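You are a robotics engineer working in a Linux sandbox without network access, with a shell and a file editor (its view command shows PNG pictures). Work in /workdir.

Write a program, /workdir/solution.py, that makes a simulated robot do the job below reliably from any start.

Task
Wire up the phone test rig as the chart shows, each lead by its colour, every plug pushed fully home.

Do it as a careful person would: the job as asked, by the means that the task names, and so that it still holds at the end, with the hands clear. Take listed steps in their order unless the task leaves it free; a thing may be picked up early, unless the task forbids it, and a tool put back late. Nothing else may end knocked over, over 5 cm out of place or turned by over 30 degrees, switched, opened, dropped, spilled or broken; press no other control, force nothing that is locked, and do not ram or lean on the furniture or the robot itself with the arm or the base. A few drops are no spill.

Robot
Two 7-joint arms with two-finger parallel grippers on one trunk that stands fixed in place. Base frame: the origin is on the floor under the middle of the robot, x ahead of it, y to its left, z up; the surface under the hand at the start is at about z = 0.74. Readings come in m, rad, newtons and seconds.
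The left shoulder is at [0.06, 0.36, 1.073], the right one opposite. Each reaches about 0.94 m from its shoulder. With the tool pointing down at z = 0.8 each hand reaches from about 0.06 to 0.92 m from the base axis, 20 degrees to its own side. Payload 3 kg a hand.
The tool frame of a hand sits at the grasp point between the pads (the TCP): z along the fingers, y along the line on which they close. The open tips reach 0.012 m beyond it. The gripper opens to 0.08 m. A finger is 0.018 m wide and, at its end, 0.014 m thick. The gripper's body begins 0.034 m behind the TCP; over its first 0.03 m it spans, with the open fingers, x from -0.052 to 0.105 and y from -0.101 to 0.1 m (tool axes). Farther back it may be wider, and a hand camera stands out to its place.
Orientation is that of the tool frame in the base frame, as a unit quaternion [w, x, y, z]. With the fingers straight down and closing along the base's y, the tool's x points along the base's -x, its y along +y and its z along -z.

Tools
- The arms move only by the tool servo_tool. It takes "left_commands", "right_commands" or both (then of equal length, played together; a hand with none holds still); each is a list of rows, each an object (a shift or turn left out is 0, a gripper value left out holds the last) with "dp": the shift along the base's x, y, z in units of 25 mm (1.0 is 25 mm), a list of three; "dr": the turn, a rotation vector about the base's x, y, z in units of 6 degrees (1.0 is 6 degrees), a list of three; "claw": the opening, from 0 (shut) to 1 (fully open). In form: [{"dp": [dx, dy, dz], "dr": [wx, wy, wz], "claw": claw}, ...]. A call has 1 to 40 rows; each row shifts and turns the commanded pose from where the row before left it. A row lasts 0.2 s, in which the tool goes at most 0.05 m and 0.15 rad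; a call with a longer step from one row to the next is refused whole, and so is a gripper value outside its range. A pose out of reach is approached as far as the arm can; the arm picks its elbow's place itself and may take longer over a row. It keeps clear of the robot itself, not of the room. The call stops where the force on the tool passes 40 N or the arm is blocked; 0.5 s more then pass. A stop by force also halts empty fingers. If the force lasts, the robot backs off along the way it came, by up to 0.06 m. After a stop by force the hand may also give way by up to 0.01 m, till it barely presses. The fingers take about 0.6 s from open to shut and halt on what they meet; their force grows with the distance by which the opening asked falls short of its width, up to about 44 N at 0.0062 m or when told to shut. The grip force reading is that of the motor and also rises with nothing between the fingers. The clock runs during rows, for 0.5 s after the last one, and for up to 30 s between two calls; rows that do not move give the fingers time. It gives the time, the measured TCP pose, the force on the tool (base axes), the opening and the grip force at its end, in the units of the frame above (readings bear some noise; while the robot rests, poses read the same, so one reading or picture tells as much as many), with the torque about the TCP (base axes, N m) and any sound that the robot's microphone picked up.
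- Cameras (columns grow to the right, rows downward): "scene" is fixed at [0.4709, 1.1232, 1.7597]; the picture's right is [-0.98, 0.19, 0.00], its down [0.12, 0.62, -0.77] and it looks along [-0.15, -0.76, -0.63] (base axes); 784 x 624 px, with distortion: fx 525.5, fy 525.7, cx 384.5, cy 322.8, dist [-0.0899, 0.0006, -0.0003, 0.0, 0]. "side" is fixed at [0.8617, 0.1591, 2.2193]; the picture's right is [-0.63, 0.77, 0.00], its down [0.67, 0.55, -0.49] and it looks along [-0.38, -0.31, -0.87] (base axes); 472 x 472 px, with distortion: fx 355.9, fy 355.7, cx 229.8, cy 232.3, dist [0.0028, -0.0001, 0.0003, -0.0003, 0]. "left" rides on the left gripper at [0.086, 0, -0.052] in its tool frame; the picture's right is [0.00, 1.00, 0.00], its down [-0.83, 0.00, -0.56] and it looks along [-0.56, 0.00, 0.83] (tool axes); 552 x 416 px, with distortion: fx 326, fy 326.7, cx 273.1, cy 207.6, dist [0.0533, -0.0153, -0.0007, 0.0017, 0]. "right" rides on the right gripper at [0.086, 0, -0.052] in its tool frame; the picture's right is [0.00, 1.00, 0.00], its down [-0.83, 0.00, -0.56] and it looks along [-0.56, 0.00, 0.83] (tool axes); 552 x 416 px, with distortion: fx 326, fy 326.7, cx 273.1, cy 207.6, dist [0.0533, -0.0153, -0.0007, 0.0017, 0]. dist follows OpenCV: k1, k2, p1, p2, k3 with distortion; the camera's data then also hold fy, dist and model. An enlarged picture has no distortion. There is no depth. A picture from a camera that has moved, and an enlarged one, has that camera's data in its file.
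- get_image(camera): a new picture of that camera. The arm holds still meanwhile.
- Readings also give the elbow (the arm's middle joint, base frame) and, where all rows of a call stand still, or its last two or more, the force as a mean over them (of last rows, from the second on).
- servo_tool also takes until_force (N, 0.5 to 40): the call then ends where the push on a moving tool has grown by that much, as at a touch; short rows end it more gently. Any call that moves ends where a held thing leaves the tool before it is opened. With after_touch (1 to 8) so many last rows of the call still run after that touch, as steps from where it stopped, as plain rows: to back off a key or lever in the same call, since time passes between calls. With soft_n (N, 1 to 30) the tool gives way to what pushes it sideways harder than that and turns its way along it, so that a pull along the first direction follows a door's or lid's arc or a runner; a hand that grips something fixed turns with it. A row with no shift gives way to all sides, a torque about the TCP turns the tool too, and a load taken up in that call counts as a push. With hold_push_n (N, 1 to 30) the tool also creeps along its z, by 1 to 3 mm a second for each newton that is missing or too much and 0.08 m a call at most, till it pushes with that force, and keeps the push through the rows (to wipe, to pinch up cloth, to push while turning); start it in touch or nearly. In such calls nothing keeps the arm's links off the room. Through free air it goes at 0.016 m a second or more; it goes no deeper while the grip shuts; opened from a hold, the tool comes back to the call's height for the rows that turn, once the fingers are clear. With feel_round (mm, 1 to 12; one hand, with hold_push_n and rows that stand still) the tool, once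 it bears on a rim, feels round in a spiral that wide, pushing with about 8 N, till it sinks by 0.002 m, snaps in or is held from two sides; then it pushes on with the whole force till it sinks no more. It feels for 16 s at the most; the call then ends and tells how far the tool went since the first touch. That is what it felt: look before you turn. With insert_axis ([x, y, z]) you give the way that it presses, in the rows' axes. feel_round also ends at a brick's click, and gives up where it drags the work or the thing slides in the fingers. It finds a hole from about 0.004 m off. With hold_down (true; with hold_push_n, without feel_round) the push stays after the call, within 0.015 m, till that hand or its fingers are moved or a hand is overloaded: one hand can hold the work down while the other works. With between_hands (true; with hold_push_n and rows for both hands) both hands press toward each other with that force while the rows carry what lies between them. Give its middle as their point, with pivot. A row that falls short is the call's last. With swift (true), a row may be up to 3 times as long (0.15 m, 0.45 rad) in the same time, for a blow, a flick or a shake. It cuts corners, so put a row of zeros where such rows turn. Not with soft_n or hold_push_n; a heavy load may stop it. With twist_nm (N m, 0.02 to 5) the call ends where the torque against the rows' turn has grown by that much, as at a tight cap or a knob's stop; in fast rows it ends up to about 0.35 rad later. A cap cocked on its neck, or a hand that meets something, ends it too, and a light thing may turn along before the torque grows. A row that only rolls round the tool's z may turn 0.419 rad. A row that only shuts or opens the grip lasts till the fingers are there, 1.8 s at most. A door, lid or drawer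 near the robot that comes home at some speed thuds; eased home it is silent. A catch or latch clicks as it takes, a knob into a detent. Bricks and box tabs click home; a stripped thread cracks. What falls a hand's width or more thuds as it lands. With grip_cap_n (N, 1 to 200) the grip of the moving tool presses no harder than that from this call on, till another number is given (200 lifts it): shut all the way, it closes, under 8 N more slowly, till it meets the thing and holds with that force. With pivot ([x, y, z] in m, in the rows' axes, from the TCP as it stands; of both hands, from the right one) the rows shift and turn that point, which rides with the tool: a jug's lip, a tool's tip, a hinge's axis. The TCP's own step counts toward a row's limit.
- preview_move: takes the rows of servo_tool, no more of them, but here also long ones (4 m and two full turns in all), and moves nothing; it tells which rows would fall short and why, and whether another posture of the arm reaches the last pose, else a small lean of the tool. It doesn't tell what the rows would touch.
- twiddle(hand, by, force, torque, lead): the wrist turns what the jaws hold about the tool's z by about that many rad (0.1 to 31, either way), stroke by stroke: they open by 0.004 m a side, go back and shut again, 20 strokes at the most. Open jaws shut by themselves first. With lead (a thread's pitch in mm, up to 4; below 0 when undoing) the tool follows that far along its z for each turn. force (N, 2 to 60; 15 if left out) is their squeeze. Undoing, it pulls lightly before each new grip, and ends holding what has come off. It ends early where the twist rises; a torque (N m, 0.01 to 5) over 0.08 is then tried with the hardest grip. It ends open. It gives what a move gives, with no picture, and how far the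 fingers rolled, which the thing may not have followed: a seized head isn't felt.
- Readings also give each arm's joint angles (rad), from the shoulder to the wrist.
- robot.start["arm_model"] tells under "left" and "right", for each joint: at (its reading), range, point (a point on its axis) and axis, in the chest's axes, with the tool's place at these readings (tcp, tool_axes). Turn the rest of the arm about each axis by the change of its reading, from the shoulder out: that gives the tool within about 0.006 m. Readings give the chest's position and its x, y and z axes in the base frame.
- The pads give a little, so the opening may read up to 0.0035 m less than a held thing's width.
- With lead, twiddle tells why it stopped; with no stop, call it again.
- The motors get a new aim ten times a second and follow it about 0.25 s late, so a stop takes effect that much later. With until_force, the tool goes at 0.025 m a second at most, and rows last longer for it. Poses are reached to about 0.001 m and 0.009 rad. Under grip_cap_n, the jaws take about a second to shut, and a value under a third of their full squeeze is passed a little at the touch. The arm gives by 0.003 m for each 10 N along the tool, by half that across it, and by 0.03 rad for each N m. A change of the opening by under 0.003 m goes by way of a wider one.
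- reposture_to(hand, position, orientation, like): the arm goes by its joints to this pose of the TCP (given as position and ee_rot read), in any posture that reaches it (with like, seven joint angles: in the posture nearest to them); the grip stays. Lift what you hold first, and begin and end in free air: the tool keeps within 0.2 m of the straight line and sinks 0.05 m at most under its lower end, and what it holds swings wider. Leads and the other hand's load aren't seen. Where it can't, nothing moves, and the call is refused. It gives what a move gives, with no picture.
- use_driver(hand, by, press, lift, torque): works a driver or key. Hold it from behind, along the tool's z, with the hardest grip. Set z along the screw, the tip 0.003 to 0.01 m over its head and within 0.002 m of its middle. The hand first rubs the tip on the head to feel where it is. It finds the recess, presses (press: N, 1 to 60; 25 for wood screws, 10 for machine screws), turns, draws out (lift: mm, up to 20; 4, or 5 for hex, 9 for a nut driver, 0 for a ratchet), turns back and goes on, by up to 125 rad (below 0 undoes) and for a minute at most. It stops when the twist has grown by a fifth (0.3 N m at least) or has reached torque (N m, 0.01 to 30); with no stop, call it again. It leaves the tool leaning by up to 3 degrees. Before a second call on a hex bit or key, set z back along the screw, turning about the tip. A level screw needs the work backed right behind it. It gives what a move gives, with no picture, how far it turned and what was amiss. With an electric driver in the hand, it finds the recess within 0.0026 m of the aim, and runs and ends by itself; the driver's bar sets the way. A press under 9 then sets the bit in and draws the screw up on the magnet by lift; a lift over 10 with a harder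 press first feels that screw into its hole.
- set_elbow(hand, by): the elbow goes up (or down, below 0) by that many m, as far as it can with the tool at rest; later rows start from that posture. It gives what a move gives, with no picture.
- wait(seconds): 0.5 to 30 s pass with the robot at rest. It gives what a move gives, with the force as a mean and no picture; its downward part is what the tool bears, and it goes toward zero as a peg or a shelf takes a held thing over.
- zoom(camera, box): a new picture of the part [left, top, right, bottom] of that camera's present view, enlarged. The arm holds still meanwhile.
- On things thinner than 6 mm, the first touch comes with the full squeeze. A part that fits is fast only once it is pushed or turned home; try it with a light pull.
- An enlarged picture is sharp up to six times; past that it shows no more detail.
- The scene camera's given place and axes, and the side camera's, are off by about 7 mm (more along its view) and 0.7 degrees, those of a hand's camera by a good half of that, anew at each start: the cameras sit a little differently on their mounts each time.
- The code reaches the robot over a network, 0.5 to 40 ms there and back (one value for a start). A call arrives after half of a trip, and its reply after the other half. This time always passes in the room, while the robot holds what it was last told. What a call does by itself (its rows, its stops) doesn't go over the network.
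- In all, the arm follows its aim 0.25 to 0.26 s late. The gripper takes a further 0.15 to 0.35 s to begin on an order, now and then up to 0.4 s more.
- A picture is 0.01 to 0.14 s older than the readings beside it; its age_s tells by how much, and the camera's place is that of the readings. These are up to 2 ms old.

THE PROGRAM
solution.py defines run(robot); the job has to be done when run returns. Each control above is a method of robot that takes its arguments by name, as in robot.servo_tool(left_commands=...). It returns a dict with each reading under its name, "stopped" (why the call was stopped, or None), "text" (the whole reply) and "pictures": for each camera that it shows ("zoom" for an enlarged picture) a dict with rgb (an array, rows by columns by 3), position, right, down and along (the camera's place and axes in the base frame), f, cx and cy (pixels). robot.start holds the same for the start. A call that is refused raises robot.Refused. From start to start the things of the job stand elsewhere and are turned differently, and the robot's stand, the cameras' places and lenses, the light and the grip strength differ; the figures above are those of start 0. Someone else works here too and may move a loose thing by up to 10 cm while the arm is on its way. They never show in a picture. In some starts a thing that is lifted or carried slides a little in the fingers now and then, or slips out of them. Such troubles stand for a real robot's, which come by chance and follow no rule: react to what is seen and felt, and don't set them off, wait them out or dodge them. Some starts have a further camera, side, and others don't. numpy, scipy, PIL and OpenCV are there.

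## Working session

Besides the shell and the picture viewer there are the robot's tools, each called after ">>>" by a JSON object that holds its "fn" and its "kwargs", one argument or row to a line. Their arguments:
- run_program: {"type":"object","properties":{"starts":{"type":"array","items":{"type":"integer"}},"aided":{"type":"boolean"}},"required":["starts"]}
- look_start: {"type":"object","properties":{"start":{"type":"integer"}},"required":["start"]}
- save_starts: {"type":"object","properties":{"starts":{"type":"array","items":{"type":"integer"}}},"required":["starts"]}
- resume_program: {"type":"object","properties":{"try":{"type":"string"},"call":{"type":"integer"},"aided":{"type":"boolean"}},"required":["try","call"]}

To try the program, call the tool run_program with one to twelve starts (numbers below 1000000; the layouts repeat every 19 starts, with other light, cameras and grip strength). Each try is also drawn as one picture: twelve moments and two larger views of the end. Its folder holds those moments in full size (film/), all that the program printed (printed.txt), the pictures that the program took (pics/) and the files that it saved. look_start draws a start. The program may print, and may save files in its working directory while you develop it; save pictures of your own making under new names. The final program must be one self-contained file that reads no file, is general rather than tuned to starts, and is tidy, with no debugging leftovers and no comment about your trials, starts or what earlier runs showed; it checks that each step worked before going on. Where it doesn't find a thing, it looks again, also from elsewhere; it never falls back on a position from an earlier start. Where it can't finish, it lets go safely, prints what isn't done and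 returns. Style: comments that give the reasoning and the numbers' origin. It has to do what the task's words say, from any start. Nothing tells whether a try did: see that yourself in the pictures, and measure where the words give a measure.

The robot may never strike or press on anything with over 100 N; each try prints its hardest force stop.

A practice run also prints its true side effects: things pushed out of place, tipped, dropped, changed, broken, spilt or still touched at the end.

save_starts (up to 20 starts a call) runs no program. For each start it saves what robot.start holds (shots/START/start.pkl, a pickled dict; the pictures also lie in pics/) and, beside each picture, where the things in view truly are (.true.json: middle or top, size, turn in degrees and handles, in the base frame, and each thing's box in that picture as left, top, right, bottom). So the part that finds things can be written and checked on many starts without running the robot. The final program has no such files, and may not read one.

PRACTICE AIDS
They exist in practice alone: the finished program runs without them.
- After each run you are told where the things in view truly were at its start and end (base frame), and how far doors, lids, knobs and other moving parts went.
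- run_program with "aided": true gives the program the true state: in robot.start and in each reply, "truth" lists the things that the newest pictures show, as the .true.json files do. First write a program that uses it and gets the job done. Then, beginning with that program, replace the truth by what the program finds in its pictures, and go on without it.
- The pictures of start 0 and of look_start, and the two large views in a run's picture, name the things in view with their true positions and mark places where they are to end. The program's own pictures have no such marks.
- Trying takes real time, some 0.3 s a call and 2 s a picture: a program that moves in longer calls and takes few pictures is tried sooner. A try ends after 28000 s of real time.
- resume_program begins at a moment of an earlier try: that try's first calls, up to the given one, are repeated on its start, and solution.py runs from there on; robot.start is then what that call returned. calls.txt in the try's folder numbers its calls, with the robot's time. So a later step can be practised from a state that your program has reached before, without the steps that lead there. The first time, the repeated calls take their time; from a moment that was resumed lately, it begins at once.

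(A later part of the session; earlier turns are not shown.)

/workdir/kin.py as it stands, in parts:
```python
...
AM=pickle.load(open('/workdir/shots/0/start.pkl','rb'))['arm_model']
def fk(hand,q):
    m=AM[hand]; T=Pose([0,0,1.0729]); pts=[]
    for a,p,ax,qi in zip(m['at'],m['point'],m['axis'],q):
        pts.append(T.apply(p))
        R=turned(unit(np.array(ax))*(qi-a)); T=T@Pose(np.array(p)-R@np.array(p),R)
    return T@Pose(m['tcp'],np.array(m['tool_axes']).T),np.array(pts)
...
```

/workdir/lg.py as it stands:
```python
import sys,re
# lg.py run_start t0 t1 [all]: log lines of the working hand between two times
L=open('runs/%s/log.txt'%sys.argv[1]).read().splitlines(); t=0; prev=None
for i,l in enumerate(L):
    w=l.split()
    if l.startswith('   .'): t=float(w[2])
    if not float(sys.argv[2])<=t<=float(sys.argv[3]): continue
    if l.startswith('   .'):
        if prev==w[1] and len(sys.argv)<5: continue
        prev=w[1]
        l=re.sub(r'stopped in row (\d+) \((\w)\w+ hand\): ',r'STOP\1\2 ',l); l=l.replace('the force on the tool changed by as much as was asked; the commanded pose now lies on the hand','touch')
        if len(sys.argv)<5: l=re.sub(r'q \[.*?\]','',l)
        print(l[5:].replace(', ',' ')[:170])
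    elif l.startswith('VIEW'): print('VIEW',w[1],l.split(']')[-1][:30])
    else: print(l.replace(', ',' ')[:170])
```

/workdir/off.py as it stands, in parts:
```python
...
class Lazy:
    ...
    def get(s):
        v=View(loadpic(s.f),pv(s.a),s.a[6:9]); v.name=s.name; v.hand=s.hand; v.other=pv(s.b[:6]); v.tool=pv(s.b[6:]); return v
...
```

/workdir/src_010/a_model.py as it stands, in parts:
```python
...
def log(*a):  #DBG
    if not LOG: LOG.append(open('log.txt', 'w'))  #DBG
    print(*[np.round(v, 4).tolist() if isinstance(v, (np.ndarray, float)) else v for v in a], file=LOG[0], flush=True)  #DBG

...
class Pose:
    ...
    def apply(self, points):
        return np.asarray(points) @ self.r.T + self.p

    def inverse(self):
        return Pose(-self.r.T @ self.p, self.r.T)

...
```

```bash
cd /workdir && cat summ.py | head -50; python3 lg.py 012_start10 960 1030 all | cut -c1-210 | head -70
```

```text
import sys,glob,re
# summ.py run [start] : one line per start, one token per attempt; troubles abbreviated
for d in sorted(glob.glob('runs/%s_start%s'%(sys.argv[1],sys.argv[2] if len(sys.argv)>2 else '*'))):
    L=open(d+'/log.txt').read().splitlines()
    out='';last=None
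    for l in L:
        w=l.split()
        if l.startswith('====='):
            if w[1] in ('press','redo'):
                out+=('\n  %s@%d:'%(w[1],float(w[3])) if w[1]!=last else '')+' ~'+w[2]
            elif w[1]!=last: out+='\n  %s@%d:'%(w[1],float(w[3]))
            else: out+=' |'
            last=w[1]
        elif l.startswith('CLOSE'): m=re.search(r'grip (None|\((?:np.float\d+\()?([\d.]+))',l); out+=' g'+(m.group(2) or '-')
        elif l.startswith('PULL'): out+=' P%.0f'%float(w[2])
        elif l.startswith('CHECK'):
            v=[float(x) for x in re.search(r'\[(.*)\]',l).group(1).split(',')]
            if float(w[4])<.1 or abs(v[0])>2.5 or abs(v[1])>2.3 or abs(v[2])>3.8: out+='\n  '+l; last=None
        elif l.startswith('ELBOW') and float(w[-1])>20: out+=' E'
        elif l.startswith('INSERT') and last=='press': out+=' SNAP!' if 'snap' in l else ' ok' if abs(float(re.search(r'off \[([^,]*)',l).group(1))+2)<1.8 else ' (%s)'%re.search(r'off \[([^,]*)',l).group(1)
        elif l.startswith('INSERT'): out+=' OK' if 'snap' in l else ' no(%s)'%re.search(r'off \[([^,]*)',l).group(1)
        elif l.startswith('FOUND') and l.endswith('[]'): out+=' unseen'
        elif l.startswith('HOLD') and float(w[1])<0.2: out+=' q%.2f'%float(w[1])
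        elif l.startswith(('TROUBLE','NOTE')):
            t=' '.join(w[1:]); t=re.sub(r'hand stopped in row \d+ \((\w)\w+ hand\): the ',r'stop \1 ',t); t=re.sub(r'\b(the|plug|fingers|on|to|something)\b ?','',t)
            out+=' <'+t[:34].strip()+'>'
        elif l.startswith('   .') and re.search(r' (pop|thud|crack)',l) and not out.endswith('!'): out+=' '+re.search(r' (pop|thud|crack)',l).group(1)+'!'
        elif l.startswith('   .') and 'limit' in l and not out.endswith('40N'): out+=' 40N'
    out=re.sub(r' ~\S+ ok(?= ~|\n|$)','',out)
    lines=[x for x in out.split('\n') if x and (len(sys.argv)>3 or not re.fullmatch(r'\s*\w+@\d+:(( E)* g[\d.]+ OK( \|)?)+',x))]
    print('##',d.split('/')[1],open(d+'/printed.txt').read().strip()[-200:],'E%d'%out.count(' E')); print('\n'.join(lines))
406 961.2 r [-0.1817 -0.4072 0.2057] e [4.3 11.1 -2.3] F [-0.4 0.3 -0.6] w 0.0801 q [-0.8 0.9 1.4 2.0 -1.0 1.2 -2.0]  
406 961.2 l [-0.0746 -0.2192 0.1445] e [0.4 0.1 -0.5] F [0.5 -0.0 -0.1] w 0.0183 q [-0.4 0.8 0.8 1.8 -0.1 0.6 -1.3]  
VIEW 407_right  over
408 963.5 r [-0.1164 -0.2134 0.1852] e [3.2 4.8 -2.4] F [-0.3 -0.5 0.7] w 0.0801 q [-0.1 1.0 1.1 1.5 -1.2 1.2 -1.9]  
408 963.5 l [-0.0756 -0.0204 0.144] e [-0.6 -1.1 -1.0] F [0.8 0.1 0.8] w 0.0183 q [-0.8 0.8 0.9 1.9 -0.1 0.7 -1.6]  
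VIEW 409_right  over
410 965.2 r [-0.1855 -0.2159 0.2073] e [0.5 2.3 -0.7] F [-0.3 -0.7 0.3] w 0.0801 q [-0.2 1.0 1.3 1.6 -1.0 1.3 -1.9]  
410 965.2 l [-0.0743 -0.0189 0.145] e [0.7 0.4 0.0] F [-0.2 0.8 -0.5] w 0.0183 q [-0.8 0.8 0.9 1.9 -0.1 0.7 -1.6]  
VIEW 411_right  over
FOUND orange []
TROUBLE no orange plug was seen
===== orange 2 965.2
412 969.2 r [-0.1219 -0.7727 0.1892] e [-2.4 45.5 1.6] F [-0.8 -0.4 -0.5] w 0.0801 q [-1.5 1.0 1.4 2.1 -1.3 1.0 -2.6]  
412 969.2 l [-0.0765 -0.5421 0.1466] e [-1.6 77.2 1.6] F [-0.3 -0.9 -0.1] w 0.0183 q [0.5 1.4 0.6 0.5 -0.2 1.0 -0.9]  
ELBOW left 0.0301 [0.5 1.4 0.6 0.5 -0.2 1.0 -0.9] [0.6 1.4 0.5 0.5 -0.0 1.0 -1.0] 970.3
VIEW 413_right  over
FOUND orange [(0.85 [-0.081 -0.779] -10 'barrel') (0.84 [-0.092 -0.818] -18 'barrel')]
414 973.1 r [-0.1317 -0.7671 0.1583] e [19.2 12.4 60.7] F [-0.9 -0.3 -0.2] w 0.0801 q [-1.5 1.0 1.4 2.2 -1.3 0.9 -2.5]  
414 973.1 l [-0.0783 -0.5444 0.1459] e [-3.4 36.1 0.9] F [-0.1 0.3 0.2] w 0.0183 q [0.6 1.4 0.5 0.4 -0.0 1.0 -1.0]  
VIEW 415_zoom  close -0.0813 -0.7795 0.0650 
CLOSE orange 0.9133 [-0.0811 -0.779] -9.8873 HUB 12V grip (0.0 0.02 -10 20) False
416 975.5 r [-0.1049 -0.7691 0.1398] e [-17.8 8.7 49.8] F [0.2 0.2 0.2] w 0.0201 q [-1.4 1.0 1.3 2.1 -1.4 0.8 -2.4]  
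416 975.5 l [-0.0785 -0.5445 0.146] e [-3.6 34.5 1.0] F [-0.1 -0.2 0.0] w 0.0183 q [0.6 1.4 0.5 0.4 -0.0 1.0 -1.0]  
417 977.3 r [-0.097 -0.7728 0.0812] e [-9.9 5.1 25.8] F [-0.1 0.1 -0.5] w 0.0201 q [-1.3 1.1 1.1 2.0 -1.6 0.8 -2.3]  
418 978.4 r [-0.0915 -0.7754 0.0681] e [-4.4 2.5 12.7] F [-0.4 0.2 -0.3] w 0.0201 q [-1.3 1.1 1.1 2.0 -1.6 0.8 -2.3]  
419 979.6 r [-0.0896 -0.7765 0.0612] e [-2.5 1.4 5.8] F [-0.2 0.6 0.1] w 0.0201 q [-1.3 1.1 1.1 2.0 -1.6 0.7 -2.2]  
420 980.7 r [-0.0888 -0.7787 0.0583] e [-1.7 -0.8 2.9] F [0.0 0.6 -0.2] w 0.0201 q [-1.3 1.1 1.1 2.0 -1.6 0.7 -2.2]  
TROUBLE the right hand cannot reach the pose
421 983.4 r [-0.1013 -0.7781 0.092] e [-0.5 0.6 2.0] F [0.2 0.6 -0.7] w 0.0201 q [-1.3 1.1 1.2 2.1 -1.6 0.8 -2.3]  
===== orange 3 983.4
422 985.0 r [-0.1021 -0.7815 0.0998] e [17.4 36.9 -87.8] F [0.5 0.4 -0.7] w 0.0799 q [-1.4 1.1 1.2 2.1 -1.5 0.8 -2.3]  
422 985.0 l [-0.0799 -0.5461 0.1464] e [-5.0 73.3 1.4] F [-0.5 -0.5 0.2] w 0.0183 q [0.6 1.4 0.5 0.5 -0.0 1.0 -1.0]  
ELBOW left 0.0299 [0.6 1.4 0.5 0.5 -0.0 1.0 -1.0] [0.6 1.4 0.4 0.5 0.0 0.9 -1.0] 985.9
VIEW 423_right  over
FOUND orange [(0.83 [-0.082 -0.779] -9 'barrel') (0.81 [-0.092 -0.818] -17 'barrel')]
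424 988.4 r [-0.1071 -0.7781 0.0946] e [44.1 1.0 -3.0] F [0.2 0.2 -0.6] w 0.0799 q [-1.4 1.1 1.2 2.1 -1.6 0.8 -2.3]  
424 988.4 l [-0.0804 -0.5469 0.1473] e [-5.5 33.2 2.3] F [0.5 0.8 0.4] w 0.0183 q [0.6 1.4 0.4 0.5 0.0 1.0 -1.0]  
VIEW 425_zoom  close -0.0816 -0.7791 0.0650 
CLOSE orange 0.8356 [-0.0818 -0.7791] -9.1234 HUB 12V grip (0.6 0.02 -9 20) False
426 991.0 r [-0.0745 -0.777 0.0899] e [13.3 1.1 -0.1] F [0.4 0.3 0.0] w 0.0198 q [-1.3 1.1 1.1 2.0 -1.6 0.7 -2.2]  
426 991.0 l [-0.0821 -0.5492 0.1466] e [-7.2 30.0 1.6] F [-0.3 0.2 -0.2] w 0.0183 q [0.6 1.4 0.4 0.5 0.0 1.0 -1.0]  
427 992.3 r [-0.0811 -0.7787 0.0545] e [6.7 -0.6 -0.9] F [0.5 -0.6 -1.5] w 0.0198 q [-1.3 1.1 1.1 2.0 -1.7 0.7 -2.2]  
428 993.5 r [-0.0851 -0.7778 0.055] e [2.7 0.3 -0.4] F [-0.4 1.1 0.0] w 0.0198 q [-1.3 1.1 1.1 2.0 -1.7 0.7 -2.2]  
429 994.6 r [-0.0861 -0.7797 0.0549] e [1.7 -1.6 -0.5] F [-0.7 0.3 0.5] w 0.0198 q [-1.3 1.1 1.1 2.0 -1.6 0.7 -2.2]  
430 995.8 r [-0.0867 -0.7788 0.0549] e [1.1 -0.7 -0.5] F [0.1 -0.6 0.0] w 0.0198 q [-1.3 1.1 1.1 2.0 -1.6 0.7 -2.2]  
431 998.1 r [-0.0884 -0.7785 0.0201] e [-0.6 -0.4 -1.3] F [-0.0 -0.3 -0.1] w 0.0198 q [-1.2 1.2 1.0 1.9 -1.7 0.7 -2.2]  
432 999.4 r [-0.0879 -0.7776 0.0154] e [-0.1 0.5 0.0] F [0.1 -0.3 -1.2] w 0.0198 q [-1.2 1.2 1.0 1.9 -1.7 0.7 -2.2]  
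433 1001.0 r [-0.0879 -0.7776 0.0154] e [-0.1 0.5 0.0] F [0.2 -0.0 0.3] w 0.0102 q [-1.2 1.2 1.0 1.9 -1.7 0.7 -2.2]  
434 1002.0 r [-0.0942 -0.7761 0.0198] e [-12.9 -4.1 -60.1] F [0.4 0.3 0.7] w 0.0102 q [-1.2 1.2 1.0 2.0 -1.7 0.7 -2.2]  
434 1002.0 l [-0.0825 -0.55 0.1462] e [-7.6 23.0 1.2] F [0.2 -0.7 0.3] w 0.0183 q [0.6 1.4 0.4 0.5 0.0 0.9 -1.0]  
435 1003.2 r [-0.0912 -0.7756 0.0332] e [-9.9 -3.6 -41.7] F [0.5 -0.7 -0.6] w 0.0102 q [-1.2 1.2 1.0 2.0 -1.7 0.7 -2.3]  
435 1003.2 l [-0.084 -0.5512 0.1453] e [-9.1 21.8 0.3] F [-0.1 -0.7 0.3] w 0.0183 q [0.6 1.4 0.4 0.4 0.0 1.0 -1.0]  
VIEW 436_zoom  side orange barrel 0.00261 0.
HOLD 0.2953 [2.0 -0.0 -0.5] 1.6234 0.0102
437 1007.9 r [-0.0393 -0.7735 0.0262] e [-4.8 -0.7 -20.7] F [-0.0 -0.6 -0.5] w 0.0102 q [-1.1 1.3 1.0 1.8 -1.6 0.8 -2.4]  
438 1009.0 r [-0.0371 -0.7742 0.0357] e [-2.6 -1.4 -11.2] F [-0.7 0.5 -0.1] w 0.0102 q [-1.1 1.3 1.1 1.8 -1.5 0.8 -2.5]  
439 1010.2 r [-0.0349 -0.7735 0.0424] e [-0.4 -0.7 -4.5] F [0.3 -0.2 0.3] w 0.0102 q [-1.1 1.2 1.1 1.8 -1.5 0.8 -2.5]  
440 1011.3 r [-0.0351 -0.7734 0.0437] e [-0.6 -0.6 -3.2] F [-0.9 -0.9 -0.4] w 0.0102 q [-1.1 1.2 1.1 1.8 -1.5 0.8 -2.5]  
441 1014.1 r [-0.0749 -0.7738 0.0415] e [0.1 -0.4 -2.2] F [0.2 0.1 0.2] w 0.0102 q [-1.2 1.2 1.1 1.9 -1.6 0.7 -2.5]  
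442 1015.5 r [-0.077 -0.7723 0.0557] e [49.3 -0.3 -4.3] F [-0.1 -0.1 0.3] w 0.0102 q [-1.2 1.2 1.1 1.9 -1.6 0.7 -2.5]  
442 1015.5 l [-0.0849 -0.5528 0.1458] e [-10.0 20.2 0.8] F [0.8 0.4 -0.7] w 0.0183 q [0.6 1.4 0.4 0.5 0.0 1.0 -1.0]  
443 1018.4 r [-0.0497 -0.7736 0.017] e [27.3 -1.3 -1.4] F [-0.3 0.3 0.4] w 0.0102 q [-1.1 1.3 1.0 1.8 -1.6 0.7 -2.5]  
TROUBLE the right hand cannot reach the pose
444 1020.0 r [-0.0494 -0.7736 0.0174] e [27.6 -1.3 -1.0] F [0.2 0.4 -0.4] w 0.0182 q [-1.1 1.3 1.0 1.8 -1.6 0.7 -2.5]  
445 1023.9 r [-0.0491 -0.7732 0.0884] e [12.3 0.4 -1.6] F [0.1 0.3 -0.6] w 0.0182 q [-1.2 1.2 1.1 1.9 -1.4 0.8 -2.5]  
===== orange 4 1023.9
446 1025.6 r [-0.0735 -0.7731 0.12] e [46.1 0.6 -67.6] F [0.5 0.2 -0.2] w 0.0796 q [-1.3 1.1 1.2 2.0 -1.4 0.8 -2.6]  
446 1025.6 l [-0.0861 -0.5538 0.1447] e [-11.2 20.9 -0.3] F [-0.6 -0.1 -0.1] w 0.0183 q [0.6 1.4 0.4 0.5 0.0 1.0 -0.9]  
ELBOW left 0.0249 [0.6 1.4 0.4 0.5 0.0 1.0 -0.9] [0.6 1.4 0.4 0.5 0.0 0.9 -1.0] 1026.5
VIEW 447_right  over
```

```bash
cd /workdir && grep -h FRAME runs/012_start*/log.txt; ls runs/012_start10 | head; sed -n '412,416p' runs/012_start10/calls.txt | cut -c1-400; grep -n "watch_pose" -A3 src_010/g_job.py | head -20
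```

```text
FRAME [0.7624, 0.2949, 0.7404] 0.0012 0.111
FRAME [0.6129, 0.3945, 0.7405] -0.0004 0.0931
FRAME [0.7124, 0.3446, 0.74] 0.0016 0.0953
FRAME [0.7638, 0.4441, 0.738] -0.0006 0.12
FRAME [0.762, 0.3438, 0.7402] 0.0013 0.1581
FRAME [0.6138, 0.3932, 0.7402] -0.0015 0.1177
FRAME [0.6627, 0.2441, 0.7403] -0.0003 0.0883
FRAME [0.7122, 0.2943, 0.7401] 0.0008 0.0855
FRAME [0.6637, 0.2942, 0.7388] -0.002 0.1191
FRAME [0.6121, 0.2439, 0.7405] 0.0003 0.0698
FRAME [0.663, 0.3437, 0.7404] 0.0025 0.125
FRAME [0.7631, 0.3429, 0.7395] -0.0007 0.0706
calls.txt
film
film.png
log.txt
pics
printed.txt
solution.py
412 961.3 s get_image
413 963.5 s servo_tool
414 963.5 s get_image
415 965.2 s servo_tool
416 965.2 s get_image
36:    def watch_pose(self, y):
37-        """Where the other hand stands, out of the way, to see a plug held at `y` from the side."""
38-        return looking_at(np.array([SHOW_X, y, SHOW_Z]), 0.31, SIDE[self.hand] * np.pi / 2, *np.radians([15, 10]))
39-
--
42:        stopped = self.arms.move({self.hand: path, OTHER[self.hand]: [self.watch_pose(pose.p[1]) for pose in path]},
43-                                 openings=None if opening is None else {self.hand: opening}, **options)
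44-        if stopped:
45-            raise Trouble(f"the {self.hand} hand {stopped}")
```

```bash
cd /workdir && for s in 4 12 17; do echo "## $s"; grep -h "blocked" runs/012_start$s/log.txt | grep '^   \.' | cut -c1-330 | head -6; done; python3 lg.py 012_start4 228 250 all | cut -c1-200
```

```text
## 4
   . 104 241.2 l [-0.2011, 0.0112, 0.1214] e [30.3, -1.6, 23.9] F [-1.3, 0.7, -0.5] w 0.0798 q [-1.9, 0.1, 2.0, 2.9, -1.2, 0.1, -1.9]  stopped in row 6 (left hand): the arm was blocked (arm near the robot's body); the commanded pose is now the measured one
   . 104 241.2 r [-0.0745, -0.1872, 0.1463] e [0.5, -1.1, 1.4] F [0.8, -0.6, -0.5] w 0.0233 q [-0.5, 1.1, 1.2, 2.0, -1.1, 0.6, -0.4]  stopped in row 6 (left hand): the arm was blocked (arm near the robot's body); the commanded pose is now the measured one
   . 107 250.1 l [-0.2029, -0.0005, 0.1204] e [28.6, -9.4, 22.9] F [-0.5, 1.5, 0.8] w 0.0798 q [-1.9, 0.1, 2.0, 2.9, -1.2, 0.1, -1.9]  stopped in row 6 (left hand): the arm was blocked (arm near the robot's body); the commanded pose is now the measured one
   . 107 250.1 r [-0.0756, -0.1985, 0.1445] e [-0.6, -8.5, -0.4] F [0.6, -0.2, 0.0] w 0.0233 q [-0.6, 1.1, 1.2, 2.1, -1.1, 0.6, -0.4]  stopped in row 6 (left hand): the arm was blocked (arm near the robot's body); the commanded pose is now the measured one
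   . 114 265.2 l [-0.2004, 0.0121, 0.1223] e [30.2, -0.8, 24.8] F [-0.6, -0.3, -0.5] w 0.0798 q [-1.9, 0.1, 2.0, 2.9, -1.1, 0.1, -2.0]  stopped in row 6 (left hand): the arm was blocked (arm near the robot's body); the commanded pose is now the measured one
   . 114 265.2 r [-0.0749, -0.1871, 0.1448] e [0.1, -1.2, -0.1] F [1.0, -1.0, 0.5] w 0.0233 q [-0.5, 1.1, 1.2, 2.0, -1.1, 0.5, -0.4]  stopped in row 6 (left hand): the arm was blocked (arm near the robot's body); the commanded pose is now the measured one
## 12
   . 181 437.8 l [-0.1951, -0.1155, 0.1193] e [25.3, 7.6, 21.8] F [-1.1, -0.6, 0.5] w 0.0799 q [-1.9, 0.1, 1.9, 2.9, -1.1, 0.1, -2.0]  stopped in row 6 (left hand): the arm was blocked (arm near the robot's body); the commanded pose is now the measured one
   . 181 437.8 r [-0.0737, -0.3154, 0.1453] e [1.3, 6.6, 0.3] F [2.1, -1.3, -0.2] w 0.0108 q [-0.5, 1.1, 1.2, 2.0, -1.1, 0.6, -0.3]  stopped in row 6 (left hand): the arm was blocked (arm near the robot's body); the commanded pose is now the measured one
   . 184 442.8 l [-0.2005, -0.1165, 0.1152] e [19.9, 6.4, 17.7] F [-0.2, -0.3, -0.2] w 0.0799 q [-2.0, 0.1, 2.0, 2.9, -1.2, 0.1, -2.0]  stopped in row 6 (left hand): the arm was blocked (arm near the robot's body); the commanded pose is now the measured one
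   . 184 442.8 r [-0.0744, -0.3156, 0.1443] e [0.6, 6.2, -0.7] F [2.0, -1.3, -0.4] w 0.0108 q [-0.5, 1.1, 1.2, 2.0, -1.1, 0.6, -0.3]  stopped in row 6 (left hand): the arm was blocked (arm near the robot's body); the commanded pose is now the measured one
   . 529 1300.8 r [-0.2101, -0.625, 0.1208] e [32.5, 0.7, 23.3] F [-0.0, 0.1, -1.4] w 0.0799 q [-1.8, 0.1, 2.0, 2.9, -1.2, 0.2, -1.8]  stopped in row 6 (right hand): the arm was blocked (arm near the robot's body); the commanded pose is now the measured one
   . 529 1300.8 l [-0.0748, -0.4247, 0.1447] e [0.2, 2.0, -0.3] F [-0.3, 1.2, -0.1] w 0.0182 q [-0.5, 0.9, 1.1, 2.1, -0.7, 0.4, -0.6]  stopped in row 6 (right hand): the arm was blocked (arm near the robot's body); the commanded pose is now the measured one
## 17
   . 544 1304.9 r [-0.2304, -0.5698, 0.125] e [50.6, -29.6, 27.5] F [1.0, 0.5, 0.7] w 0.0796 q [-2.1, 0.1, 1.9, 2.9, -1.0, 0.1, -2.3]  stopped in row 6 (right hand): the arm was blocked (arm near the robot's body); the commanded pose is now the measured one
   . 544 1304.9 l [-0.0735, -0.3697, 0.1443] e [1.5, -28.4, -0.6] F [1.4, 1.3, -0.2] w 0.0182 q [-0.2, 1.1, 1.0, 1.7, -0.8, 0.5, -0.5]  stopped in row 6 (right hand): the arm was blocked (arm near the robot's body); the commanded pose is now the measured one
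   . 562 1334.0 r [-0.2474, -0.5585, 0.1171] e [34.3, -20.1, 19.6] F [0.0, -0.1, 0.7] w 0.0796 q [-2.2, 0.1, 2.0, 2.9, -1.1, 0.0, -2.1]  stopped in row 7 (right hand): the arm was blocked (arm near the robot's body); the commanded pose is now the measured one
   . 562 1334.0 l [-0.0734, -0.3572, 0.1433] e [1.6, -17.7, -1.6] F [1.8, 1.3, 0.0] w 0.0182 q [-0.2, 1.1, 1.0, 1.8, -0.8, 0.5, -0.6]  stopped in row 7 (right hand): the arm was blocked (arm near the robot's body); the commanded pose is now the measured one
   . 622 1462.3 r [-0.2346, -0.6805, 0.1205] e [39.5, -20.4, 23.0] F [0.1, 0.5, 0.1] w 0.0797 q [-2.1, 0.1, 1.6, 2.9, -0.8, 0.0, -2.8]  stopped in row 7 (right hand): the arm was blocked (arm near the robot's body); the commanded pose is now the measured one
   . 622 1462.3 l [-0.0734, -0.4669, 0.1463] e [1.6, -5.7, 1.4] F [0.9, 1.2, -0.9] w 0.0182 q [0.2, 1.1, 0.8, 1.5, -0.5, 0.5, -0.6]  stopped in row 7 (right hand): the arm was blocked (arm near the robot's body); the commanded pose is now the measured one
99 230.8 l [-0.0205 -0.0382 0.0459] e [18.8 -0.2 0.7] F [-1.3 -0.9 -0.5] w 0.01 q [-0.8 0.9 1.0 2.2 -2.0 0.6 -1.5] snap STOP3l it sank and bears again or is held from two
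INSERT SUPPLY + left 18 off [-0.3 -0.3 0.7] drift [-0.1 -0.0 0.3] ['snap'] 230.8
100 232.3 l [-0.0205 -0.0382 0.046] e [0.0 0.0 0.1] F [-0.2 0.4 -0.6] w 0.018 q [-0.8 0.9 1.0 2.2 -2.0 0.6 -1.5]  
101 235.3 l [-0.0328 -0.0381 0.0895] e [-0.3 0.1 -0.5] F [0.2 0.7 -0.3] w 0.018 q [-0.9 0.8 1.1 2.3 -1.8 0.6 -1.5]  
===== black 1 235.3
102 237.0 l [-0.1197 0.0126 0.1862] e [-0.1 0.0 -1.3] F [0.2 -0.2 0.3] w 0.0798 q [-1.6 0.6 1.7 2.6 -1.2 0.7 -2.1]  
102 237.0 r [-0.0748 -0.1869 0.145] e [0.2 -0.6 0.1] F [1.1 0.7 0.2] w 0.0233 q [-0.5 1.1 1.2 2.0 -1.1 0.6 -0.4]  
VIEW 103_left  over
FOUND black [(0.38 [-0.162 0.013] -23 'banana') (0.32 [-0.178 -0.026] 158 'banana')]
104 241.2 l [-0.2011 0.0112 0.1214] e [30.3 -1.6 23.9] F [-1.3 0.7 -0.5] w 0.0798 q [-1.9 0.1 2.0 2.9 -1.2 0.1 -1.9]  STOP6l the arm was blocked (arm near the robot's bod
104 241.2 r [-0.0745 -0.1872 0.1463] e [0.5 -1.1 1.4] F [0.8 -0.6 -0.5] w 0.0233 q [-0.5 1.1 1.2 2.0 -1.1 0.6 -0.4]  STOP6l the arm was blocked (arm near the robot's body
TROUBLE the left hand stopped in row 6 (left hand): the arm was blocked (arm near the robot's body); the commanded pose is now the measured one
===== black 2 241.2
105 242.8 l [-0.1186 -0.0259 0.1898] e [1.0 0.0 2.3] F [0.2 -0.3 0.5] w 0.0798 q [-1.7 0.2 1.9 2.6 -0.7 0.4 -2.2]  
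105 242.8 r [-0.0755 -0.2254 0.1448] e [-0.5 -0.5 -0.1] F [-0.4 0.8 0.0] w 0.0233 q [-0.6 1.1 1.2 2.1 -1.1 0.6 -0.4]  
ELBOW left 0.0723 [-1.7 0.2 1.9 2.6 -0.7 0.4 -2.2] [-1.4 1.0 1.7 2.6 -1.4 1.0 -1.9] 244.7
ELBOW right 0.2706 [-0.6 1.1 1.2 2.1 -1.1 0.6 -0.4] [-0.6 1.1 1.2 2.1 -1.1 0.6 -0.4] 245.4
VIEW 106_left  over
FOUND black [(0.46 [-0.162 0.009] -24 'banana') (0.34 [-0.179 -0.026] -22 'banana')]
```

```bash
cd /workdir && cat > t16.py <<'E'
import glob,re,sys,numpy as np
for d in sorted(glob.glob('runs/%s_start*'%sys.argv[1])):
    B={};P={};A={};I={};ph=0
    for l in open(d+'/log.txt'):
        if l.startswith('===== press'): ph=1
        m=re.match(r'CHECK (\w+ \S+) \w+ (\S+) \[(.*)\]',l)
        if m: (A if ph else B).setdefault(m.group(1),float(m.group(3).split(',')[0]))
        m=re.match(r'INSERT (\w+ \S+) \w+ \d+ off \[([^,]*)',l)
        if m: (P if ph else I)[m.group(1)]=float(m.group(2))
    print(d[9:],'med before %.1f press %.1f after %.1f'%tuple(np.median(list(x.values())) for x in (B,P,A)),'|',' ; '.join('%s i%.1f b%.1f p%.1f a%.1f'%(k,I[k],B[k],P.get(k,99),A.get(k,99)) for k in B if abs(B[k]-A.get(k,99))>0.9 or P.get(k,0)>-1.0 or abs(A.get(k,0))>2.0))
E
python3 t16.py 012
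python3 - <<'E'
import sys; sys.path.insert(0,'/workdir')
from kin import *
for q4 in (0,.3,.5,.8,1.0,1.5,2,2.4,2.6,2.75,2.9):
    T,p=fk('left',[0,.5,.5,q4,0,.5,0]); print(q4,np.linalg.norm(p[5]-p[0]).round(3),end=' | ')
print(np.linalg.norm(T.p-p[5]), (T.inverse().apply(p[5])).round(3), AM['left']['range'], p[0])
E
```

```text
start10 med before -0.2 press -1.5 after -0.1 | METER COM i0.3 b-0.3 p-0.9 a-0.3 ; PROGRAMMER UART i0.9 b-0.2 p-0.8 a-0.7 ; PROGRAMMER USB i1.0 b-4.0 p1.4 a-0.3 ; HUB 2 i0.8 b-0.5 p-0.8 a-0.3
start12 med before -0.7 press -1.7 after -0.3 | METER V i-0.8 b-2.2 p-2.0 a-2.3 ; FIXTURE UART i-0.5 b-1.3 p-1.3 a-0.2 ; FIXTURE USB i0.9 b-7.2 p3.4 a-0.3 ; PROGRAMMER 12V i0.6 b-0.5 p-0.5 a-0.5 ; HUB 2 i-0.4 b-0.7 p99.0 a-0.5 ; HUB 12V i0.2 b-0.5 p99.0 a-0.3
start13 med before 0.0 press -1.8 after 0.0 | SUPPLY - i0.2 b1.7 p-2.6 a0.0 ; FIXTURE BATT i0.1 b0.0 p-0.7 a0.0 ; FIXTURE USB i0.1 b0.7 p-0.7 a0.7 ; PROGRAMMER USB i-0.2 b-0.3 p-0.9 a-0.2
start14 med before 0.0 press -1.6 after 0.0 | PROGRAMMER UART i-1.2 b0.8 p-1.3 a1.8
start15 med before -0.8 press -1.4 after -0.5 | SUPPLY + i0.5 b-2.7 p1.6 a0.0 ; METER A i1.4 b0.0 p-0.9 a0.0 ; FIXTURE BATT i0.2 b-0.2 p-0.6 a-0.3 ; PROGRAMMER 12V i-0.7 b-0.7 p-0.9 a-0.8 ; HUB 1 i-0.8 b-2.2 p-0.3 a-0.3 ; HUB 2 i-0.1 b-2.0 p-1.1 a-1.0 ; HUB 12V i-0.7 b-3.0 p0.2 a-1.3
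start16 med before -0.3 press -1.6 after -0.2 | HUB 1 i-0.1 b-1.3 p-0.2 a0.7 ; HUB 2 i0.1 b0.0 p-0.7 a0.0
start17 med before 0.0 press -1.8 after 0.0 | METER V i-0.6 b-1.3 p-0.2 a-0.8 ; PROGRAMMER USB i-0.5 b2.5 p99.0 a99.0 ; HUB 2 i-0.2 b0.2 p-0.5 a0.2
start2 med before -0.7 press -1.9 after -0.5 | SUPPLY + i0.0 b-3.7 p1.5 a-1.0 ; METER COM i0.1 b-1.0 p-1.5 a0.0
start3 med before -0.3 press -1.7 after -0.2 | HUB 2 i-0.2 b0.0 p-1.7 a1.2 ; HUB 12V i-0.3 b-9.7 p99.0 a99.0
start4 med before -0.8 press -1.7 after -0.6 | SUPPLY - i-1.3 b-0.3 p-0.8 a0.0 ; METER A i-0.3 b0.0 p-0.8 a0.0 ; FIXTURE USB i0.5 b-2.5 p-1.2 a-0.2 ; PROGRAMMER USB i1.0 b-1.5 p-0.6 a-1.5
start6 med before -0.8 press -1.8 after -0.8 | FIXTURE USB i-0.5 b-11.5 p99.0 a99.0 ; PROGRAMMER AUDIO i-0.3 b-3.0 p-1.6 a-0.8 ; PROGRAMMER USB i-1.3 b-2.5 p-1.2 a-2.8 ; PROGRAMMER 12V i-1.8 b-0.8 p-2.2 a-2.2 ; HUB 1 i-1.1 b-3.0 p-1.5 a-2.0 ; HUB 2 i-2.3 b-4.7 p-0.5 a-2.2 ; HUB 12V i-2.2 b-3.2 p-1.1 a-2.2
start9 med before -0.2 press -1.8 after 0.0 | FIXTURE TEST i0.1 b-0.3 p-0.7 a0.0
0 0.7 | 0.3 0.717 | 0.5 0.719 | 0.8 0.71 | 1.0 0.694 | 1.5 0.626 | 2 0.52 | 2.4 0.412 | 2.6 0.352 | 2.75 0.305 | 2.9 0.257 | 0.2249055949529103 [ 0.088 -0.    -0.207] [[-2.86234, 2.86234], [-1.72788, 1.72788], [-2.86234, 2.86234], [0.10472, 3.03687], [-2.86234, 2.86234], [-0.57596, 3.12414], [-3.64774, 2.07694]] [0.06   0.36   1.0729]
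```

```bash
cd /workdir && cat src/d_find.py
```

```text
# ---------------------------------------------------------------------------------------------
# Fitting a plug's outline to a picture
# ---------------------------------------------------------------------------------------------

FINGER_REACH, FINGER_HALF_WIDTH, FINGER_THICKNESS = 0.012, 0.009, 0.014     # from the data sheet


def trials_round(guess, reach, counts):
    return guess + np.array(list(product(*map(np.linspace, -np.array(reach), reach, counts))))


def search(score, trials, steps):
    """The best of the `trials`, refined within one of their `steps`, and its score."""
    results = []
    for guess in trials[np.argsort(-score(trials))[:5]]:
        for reach in (np.array(steps), np.array(steps) / 3):
            finer = trials_round(guess, reach, (5, 5, 5))
            scores = score(finer)
            guess = finer[scores.argmax()]
        results.append((guess, float(scores.max())))
    return max(results, key=lambda result: result[1])


def placed(trials, points):
    """The plane `points` as each (x, y, angle) trial moves them: trials x points x 2."""
    x, y, angle = np.atleast_2d(trials).T[..., None]
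    c, s = np.cos(angle), np.sin(angle)
    return np.stack([x + c * points[:, 0] - s * points[:, 1], y + s * points[:, 0] + c * points[:, 1]], -1)


def patch(u_range, v_range, step=0.001):
    """Points that evenly fill a rectangle and its mirror image about the u axis."""
    u, v = (np.arange(a + step / 2, b, step) for a, b in (u_range, v_range))
    return np.array(list(product(u, np.r_[v, -v])))


def plug_outline(kind, from_side):
    """Points on a plug's outline, their normals, and how far each edge reaches in depth."""
    width, height, tip, inner = KINDS[kind]
    order = -1 if from_side else 1
    body, body_depth = np.array([width, height])[::order] / 2 - (0, 0.002)      # edges rounded by 2 mm
    # The tips are 1 mm slimmer all round than the outlines printed on their sockets.
    metal, metal_depth = np.array(inner)[::order] - 0.001 if len(inner) == 2 else (inner[0] - 0.001, 0)
    end = BODY_LENGTH / 2
    edges = [((0.002 - end, body), (end - 0.002, body), body_depth),
             ((end, body - 0.001), (end, min(metal + 0.001, body - 0.002)), body_depth),
             ((end + 0.001, metal), (end + tip - 0.002, metal), metal_depth),
             ((end + tip, metal / 2), (end + tip, 0), 0),
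             ((-end, min(0.0042, body - 0.001)), (-end, body - 0.0005), body_depth),
             ((-end - BOOT_LENGTH, 0.0025), (-end - 0.001, 0.0032), 0)]
    rows = []
    for a, b, depth in edges:
        run = np.subtract(b, a)
        # Few edges run crosswise, and they alone fix the plug lengthwise: sample them densely.
        count = 2 + int(np.linalg.norm(run) / (0.0015 if run[0] else 0.0005))
        rows += [(*point, *(unit(run)[::-1] * (-1, 1)), depth) for point in np.linspace(a, b, count)]
    rows = np.vstack([rows, np.array(rows) * (1, -1, 1, -1, 1)])
    return rows[:, :2], rows[:, 2:4], rows[:, 4]


class Sheet:
    """A rectangle of the plane z = 0 of `plane`, squared up from a view."""

    def __init__(self, view, plane, low, high, step):
        self.step, self.corner = step, np.array(high)
        self.eye = plane.inverse().apply(view.pose.p)
        points = grid([*high, 0], -step * X, -step * Y, *(np.subtract(high, low) / step).astype(int))
        self.points, self.places = points[..., :2], plane.apply(points)
        self.rgb = rgb = view.sample(view.rgb, self.places)
        self.seen = view.shows(self.places)
        self.plain = ramp((rgb.min(2) + 12) / (rgb.max(2) + 12), 0.62, 0.78)       # 1 where colourless
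        self.cover = {colour: hue_match(rgb, colour) for colour in HUES}

    def at(self, image, points):
        pixels = ((self.corner - points) / self.step).astype(np.float32)
        return cv2.remap(image.astype(np.float32, copy=False), pixels[..., 1], pixels[..., 0], cv2.INTER_LINEAR)

    def finger_crossings(self, view, tool, axis, levels):
        """Where the lines of sight cross planes of the tool frame, square to one of its axes."""
        eye = tool.inverse().apply(view.pose.p)
        rays = tool.inverse().apply(self.places) - eye
        return [eye + rays * ((level - eye[axis]) / rays[..., axis, None]) for level in levels]

    def outline_scorer(self, kind, colour, from_side=False):
        """A function that rates (x, y, angle) trials: about 0.8 for a plug in plain sight."""
        points, normals, depths = plug_outline(kind, from_side)
        plastic = points[:, 0] <= BODY_LENGTH / 2
        layers = np.dstack([blurred(np.log(self.rgb + 25), 0.0003 / self.step), self.cover[colour]])
        plain, seen = self.plain.astype(np.float32), self.seen.astype(np.float32)
        gap = 0.0005 + self.step / 2
        faint = 0.06 if colour == "white" else 0.12      # contrast that earns half the marks

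        def score(trials):
            spots, outward = placed(trials, points), placed(trials * (0, 0, 1), normals)
            # Seen at a slant, a body looks wider by its depth.
            slant = np.abs(((spots - self.eye[:2]) * outward).sum(-1) / self.eye[2])
            within, beyond = (spots + (slant * depths + side)[..., None] * outward for side in (-gap, gap))
            inside = self.at(layers, within)
            change = inside - self.at(layers, beyond)
            contrast = np.linalg.norm(change[..., :3], axis=-1)
            # Any edge counts, however faint, if the plug's own stuff lies inside it.
            merit = np.where(plastic, inside[..., 3], self.at(plain, within)) * contrast / (contrast + faint) - 0.25
            if colour != "white" or not from_side:      # from there the bench may look just as white
                merit += 0.5 * plastic * change[..., 3]
            # A stray cable makes one edge; a plug makes both.
            one, other = np.split(merit * self.at(seen, spots), 2, axis=1)
            return (0.5 * np.minimum(one, other) + 0.25 * (one + other)).mean(1)

        return score


def measure_hold(view, tool, expected, kind, colour):
    """A held plug's pose in the tool frame, from a side view, and how well the outline fits.

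    The flat pads fix all but its two shifts and its turn in their plane.
    """
    sheet = Sheet(view, tool @ expected @ Pose(r=turned(np.pi / 2 * X)), (-0.055, -0.03), (0.055, 0.03), 0.0002)
    near = np.sign(tool.inverse().apply(view.pose.p)[1]) * (KINDS[kind].width / 2 + np.array([0, FINGER_THICKNESS]))
    finger = np.any([(np.abs(hits[..., 0]) < FINGER_HALF_WIDTH + 0.001) & (hits[..., 2] < FINGER_REACH)
                     for hits in sheet.finger_crossings(view, tool, 1, near)], 0)
    sheet.seen &= ~finger
    # Black and white are judged against the white finger in the same light.
    shade = sheet.rgb.max(2) / np.median(sheet.rgb.max(2)[finger])
    sheet.cover.update(black=sheet.plain * ramp(-shade, -0.6, -0.4), white=sheet.plain * ramp(shade, 0.4, 0.6))
    outline = sheet.outline_scorer(kind, colour, from_side=True)

    def score(trials):      # in doubt, the plug is where it was gripped
        return outline(trials) - 0.04 * np.linalg.norm(trials / (0.012, 0.006, 0.35), axis=1)

    fit, quality = search(score, trials_round(0, (0.016, 0.008, 0.56), (33, 21, 17)), (0.001, 0.0008, 0.05))
    measure_hold.debug = sheet, fit  #DBG
    return expected @ Pose([fit[0], 0, fit[1]], turned(-fit[2] * Y)), quality


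# ---------------------------------------------------------------------------------------------
# Finding leads on the bench
# ---------------------------------------------------------------------------------------------

Plug = namedtuple("Plug", "place heading kind score")       # place: the middle of its body, (x, y)
PLUG_LEVEL = 0.005      # a lying plug's middle is 3.5 to 6 mm above the bench
PLUG_SCORE = 0.25       # a half-covered plug scores about 0.3, a piece of cable under 0.2
TRACE_STEP = 0.006
BENCH_EDGE = (-0.325, 0.125)    # 1 cm inside its near edge and its left edge
BRACKETS = [np.array([-0.011, (low[1] + high[1]) / 2]) for low, high in CASES.values()]


def toward(heading):
    return np.stack([np.cos(heading), np.sin(heading)], -1)


def offsets_from(plug, points):
    """How far `points` lie along a plug and across it."""
    return (points - plug.place) @ turned(plug.heading * Z)[:2, :2]


def overlap(a, b):
    return (np.abs(offsets_from(b, a.place)) < (0.022, 0.008)).all()


class BenchMap(Sheet):
    """The bench round `centre`, with a 0..1 map of where each colour of lead covers it."""

    def __init__(self, view, tool, opening, centre, reach, step, level=PLUG_LEVEL):
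        super().__init__(view, Pose(level * Z), (max(centre[0] - reach, BENCH_EDGE[0]), centre[1] - reach),
                         (min(centre[0] + reach, 0.0), centre[1] + reach), step)
        # The fingers' near and far faces, with some room to spare.
        for hits in self.finger_crossings(view, tool, 0, (0.011, -0.013)):
            self.seen &= (hits[..., 2] > 0.014) | (np.abs(hits[..., 1]) < opening / 2 - 0.007)
        self.seen &= self.points[..., 1] < BENCH_EDGE[1]
        grey, bare = self.rgb.mean(2), self.seen & (self.plain > 0.99)
        bare &= np.abs(grey / self.bench_light(grey, bare) - 1) < 0.15
        shade = grey / self.bench_light(grey, bare)
        # Black plastic shows under half the bench's brightness, but for its glossy top, which is
        # filled in. White plastic shows a quarter more; so do the cases' metal brackets.
        metal = np.any([(np.abs(self.points - place) < 0.0135).all(-1) for place in BRACKETS], 0)
        self.cover.update(black=self.plain * ramp(-shade, -0.6, -0.42), white=self.plain * ramp(shade, 1.08, 1.24) * ~metal)
        self.cover = {colour: (cover * self.seen).astype(np.float32) for colour, cover in self.cover.items()}
        self.shade = shade  #DBG

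    def bench_light(self, grey, bare):
        """The bench's own brightness: a median over 6 cm, too wide for a lead to sway it."""
        size = tuple(int(n * self.step / 0.004) for n in grey.shape[::-1])
        weight, total = (cv2.resize(image.astype(np.float32), size, interpolation=cv2.INTER_AREA)
                         for image in (bare, bare * grey))
        nearby = blurred(total, 4) / (blurred(weight, 4) + 1e-9)
        coarse = cv2.medianBlur(np.clip(total + (1 - weight) * nearby, 1, 255).astype(np.uint8), 15)
        return cv2.resize(blurred(coarse.astype(np.float32), 1.5), grey.shape[::-1])

    def others(self, colour):
        return np.max([cover for other, cover in self.cover.items() if other != colour], 0)

    def plugs(self, colour, kinds):
        """The plugs of this colour, best match first."""
        own = self.cover[colour]
        if colour == "black":
            disc = cv2.getStructuringElement(cv2.MORPH_ELLIPSE, (2 * int(0.005 / self.step) + 1,) * 2)
            own = cv2.morphologyEx(own, cv2.MORPH_CLOSE, disc)
        # What lies under another lead may or may not be this one.
        maybe = np.maximum(own, 0.5 * np.max([self.cover[other] for other in HUES if other != colour], 0))
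        # Blurred by 3 mm a cable alone stays near 0.5, while a plug's body comes close to 1.
        thick = np.minimum(blurred(own, 0.003 / self.step) + 0.25, blurred(maybe, 0.003 / self.step))
        scorers = {kind: self.outline_scorer(kind, colour) for kind in kinds}
        found = []
        for _ in range(8):
            if thick.max() < 0.55:
                break
            seed = self.points[np.unravel_index(thick.argmax(), thick.shape)]
            thick[np.linalg.norm(self.points - seed, axis=-1) < 0.009] = 0
            plug = self.fit_plug(blurred(maybe, 0.001 / self.step), seed, scorers)
            if plug.score > PLUG_SCORE and not any(overlap(plug, other) for other in found):
                found.append(plug)
                thick[(np.abs(offsets_from(plug, self.points)) < (0.024, KINDS[plug.kind].width / 2 + 0.002)).all(-1)] = 0
        return sorted(found, key=lambda plug: -plug.score)

    def fit_plug(self, cover, seed, scorers):
        """A coloured bar between bare strips gives the plug's axis; its outline gives the rest."""
        half = np.mean([KINDS[kind].width for kind in scorers]) / 2
        bar, strips = (patch((-0.014, 0.014), across, 0.002) for across in ((0, half), (half + 0.001, half + 0.004)))
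        trials = trials_round([*seed, 0], (0.009, 0.009, np.pi / 2), (10, 10, 25))
        merit = self.at(cover, placed(trials, bar)).mean(1) - 0.6 * self.at(cover, placed(trials, strips)).mean(1)
        axis = trials[merit.argmax()]
        near = trials_round(0, (0.009, 0.002, 0.14), (15, 5, 5))
        trials = np.vstack([np.column_stack([placed(axis, near[:, :2])[0], axis[2] + flip + near[:, 2]])
                            for flip in (0, np.pi)])
        fits = {kind: search(score, trials, (0.001, 0.001, 0.05)) for kind, score in scorers.items()}
        kind = max(fits, key=lambda kind: fits[kind][1])
        (x, y, heading), score = fits[kind]
        return Plug(np.array([x, y]), wrap(heading), kind, score)

    def cable(self, colour, plug, length):
        """Follow a lead from the middle of `plug` backward: rows of (x, y, direction)."""
        # Its own colour draws the search on; where another lead lies over it, it may go on unseen.
        worth = blurred(np.maximum(self.cover[colour], 0.35 * self.others(colour)), 0.001 / self.step) - 0.4
        away = plug.heading + np.pi
        paths = np.array([[[*(plug.place + i * TRACE_STEP * toward(away)), away] for i in range(4)]])
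        totals, best = np.zeros(1), (0, paths[0])
        bends = np.linspace(-0.45, 0.45, 9)     # the cable does not bend tighter than 13 mm
        for _ in range(int(length / TRACE_STEP) - 3):
            last = paths[:, -1:]
            directions = last[..., 2] + bends
            halfway, ends = (last[..., :2] + share * TRACE_STEP * toward(directions) for share in (0.5, 1))
            gains = (totals[:, None] + self.at(worth, halfway) + self.at(worth, ends) - 2 * bends ** 2).ravel()
            steps = np.dstack([ends, directions]).reshape(-1, 3)
            order = np.argsort(-gains)
            _, distinct = np.unique(np.round(steps[order] / (0.002, 0.002, 0.2)), axis=0, return_index=True)
            keep = order[np.sort(distinct)[:150]]
            paths, totals = np.concatenate([paths[keep // len(bends)], steps[keep, None]], 1), gains[keep]
            best = max(best, (totals[0], paths[0]), key=lambda entry: entry[0])
        return best[1]

    def stroke(self, cable, width):
        pixels = ((self.corner - cable[:, :2]) / self.step)[:, ::-1].round().astype(np.int32)
        return cv2.polylines(np.zeros(self.seen.shape, np.uint8), [pixels], False, 1, int(width / self.step)) > 0

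    def clutter(self, colour, plug, cable, hanging):
        """Two maps of what is in the way of taking `plug`: anything at all, and other plugs.

        `hanging` is the path from this lead's seated plug, which no colour tells from `plug`.
        """
        itself = (np.abs(offsets_from(plug, self.points) - (0.004, 0)) < (0.028, KINDS[plug.kind].width / 2 + 0.0025)).all(-1)
        # The plug's own shadow passes for black and its metal tip for white.
        doubtful, own = {colour, "black", "white"}, itself | self.stroke(cable, 0.009)
        things = np.max([cover * ~own if other in doubtful else cover for other, cover in self.cover.items()], 0)
        cores = ramp(blurred(things, 0.003 / self.step), 0.68, 0.78)
        bodies = things * cv2.dilate(cores, np.ones((int(0.009 / self.step),) * 2))
        for path in hanging:
            things = np.maximum(things, itself & self.stroke(path, 0.004))
        return np.dstack([things + 0.15 * ~self.seen, bodies]).astype(np.float32)

    def lying_on(self, colour, plugs):
        """The coloured leads that lie across this one."""
        paths = [self.cable(colour, plug, CABLE_LENGTH / 2)[:, :2] for plug in plugs]
        path = np.hstack([np.linspace(path[:-1], path[1:], 4) for path in paths])
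        hidden = self.at(self.cover[colour], path) < 0.3
        return [other for other, cover in self.cover.items() if (self.at(cover, path) * hidden > 0.8).sum() >= 2]
```

```bash
cd /workdir && python3 lg.py 012_start12 443 500 | grep -v "^[0-9]* [0-9.]* . .*w 0.0[12][0-9]* *$" | cut -c1-150 | head -40; echo; python3 lg.py 012_start6 840 960 | grep -B4 -A2 " pop" | cut -c1-150;  python3 lg.py 012_start3 800 870 | grep -B4 -A2 " pop" | cut -c1-150
```

```text
185 444.4 l [-0.1195 -0.0857 0.1881] e [0.1 0.3 0.6] F [0.4 0.3 -0.3] w 0.0799   
VIEW 186_left  over
FOUND red [(0.8 [-0.151 -0.123] 28 'banana') (0.78 [-0.171 -0.086] 28 'banana')]
187 448.1 l [-0.2193 -0.1232 0.0979] e [1.1 -0.1 0.4] F [0.5 -0.1 -0.5] w 0.0799   
VIEW 188_zoom  close -0.1508 -0.1231 0.0650 
CLOSE red 0.8524 [-0.1502 -0.1229] 28.5676 METER A grip (0.2 0.02 29 20) False
VIEW 196_zoom  side red banana 0.00207 0.000
HOLD 0.4954 [0.3 0.0 0.9] -0.191 0.0102
INSERT METER A left 18 off [-11.4 -0.5 0.3] drift [-0.4 -0.3 0.3] [] 483.7
INSERT METER A left 28 off [-11.4 -0.4 0.3] drift [-0.4 -0.3 0.3] [] 496.2

378 875.5 r [-0.0543 -0.4435 0.0555] e [0.1 -0.1 -0.3] F [0.6 -0.4 -0.3] w 0.0244   
379 877.8 r [-0.0557 -0.4428 0.0216] e [-1.3 0.6 -0.2] F [0.2 -0.8 0.2] w 0.0244   
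380 879.2 r [-0.0543 -0.4428 0.0158] e [0.1 0.6 -0.0] F [-1.2 0.2 1.0] w 0.0244   
381 880.5 r [-0.0544 -0.4428 0.0149] e [0.0 0.6 -0.9] F [-0.1 -0.7 0.6] w 0.0142   
382 887.7 r [-0.0782 -0.5176 0.0877] e [0.3 -0.5 0.6] F [-0.0 -0.1 0.2] w 0.0142  pop 
383 889.0 r [-0.0785 -0.5155 0.0746] e [0.0 1.6 0.7] F [-0.2 0.0 -0.1] w 0.0142   
VIEW 384_zoom  side blue uart -0.00105 0.000
CLOSE purple 0.8271 [-0.0552 -0.7945] -3.4893 HUB 2 grip (0.5 0.021 -3 20) False
366 839.8 r [-0.0614 -0.7936 0.0897] e [-0.1 0.5 -0.3] F [-0.4 -0.2 0.3] w 0.0205   
367 841.1 r [-0.0618 -0.7941 0.0551] e [-0.5 -0.0 -0.3] F [0.3 0.2 0.0] w 0.0205   
368 843.5 r [-0.0613 -0.7943 0.0233] e [0.0 -0.2 1.9] F [1.1 0.2 2.3] w 0.0205   
369 845.0 r [-0.0613 -0.7945 0.0192] e [0.0 -0.4 3.8] F [0.4 -0.4 2.4] w 0.0205  pop STOP4r the force on the tool changed by as much as was asked; the
370 846.1 r [-0.0614 -0.7944 0.0194] e [-0.1 0.1 -0.3] F [0.5 -0.3 0.9] w 0.0205   
371 847.7 r [-0.0616 -0.7943 0.0195] e [-0.3 0.2 -0.2] F [1.1 1.0 0.9] w 0.0151   
```

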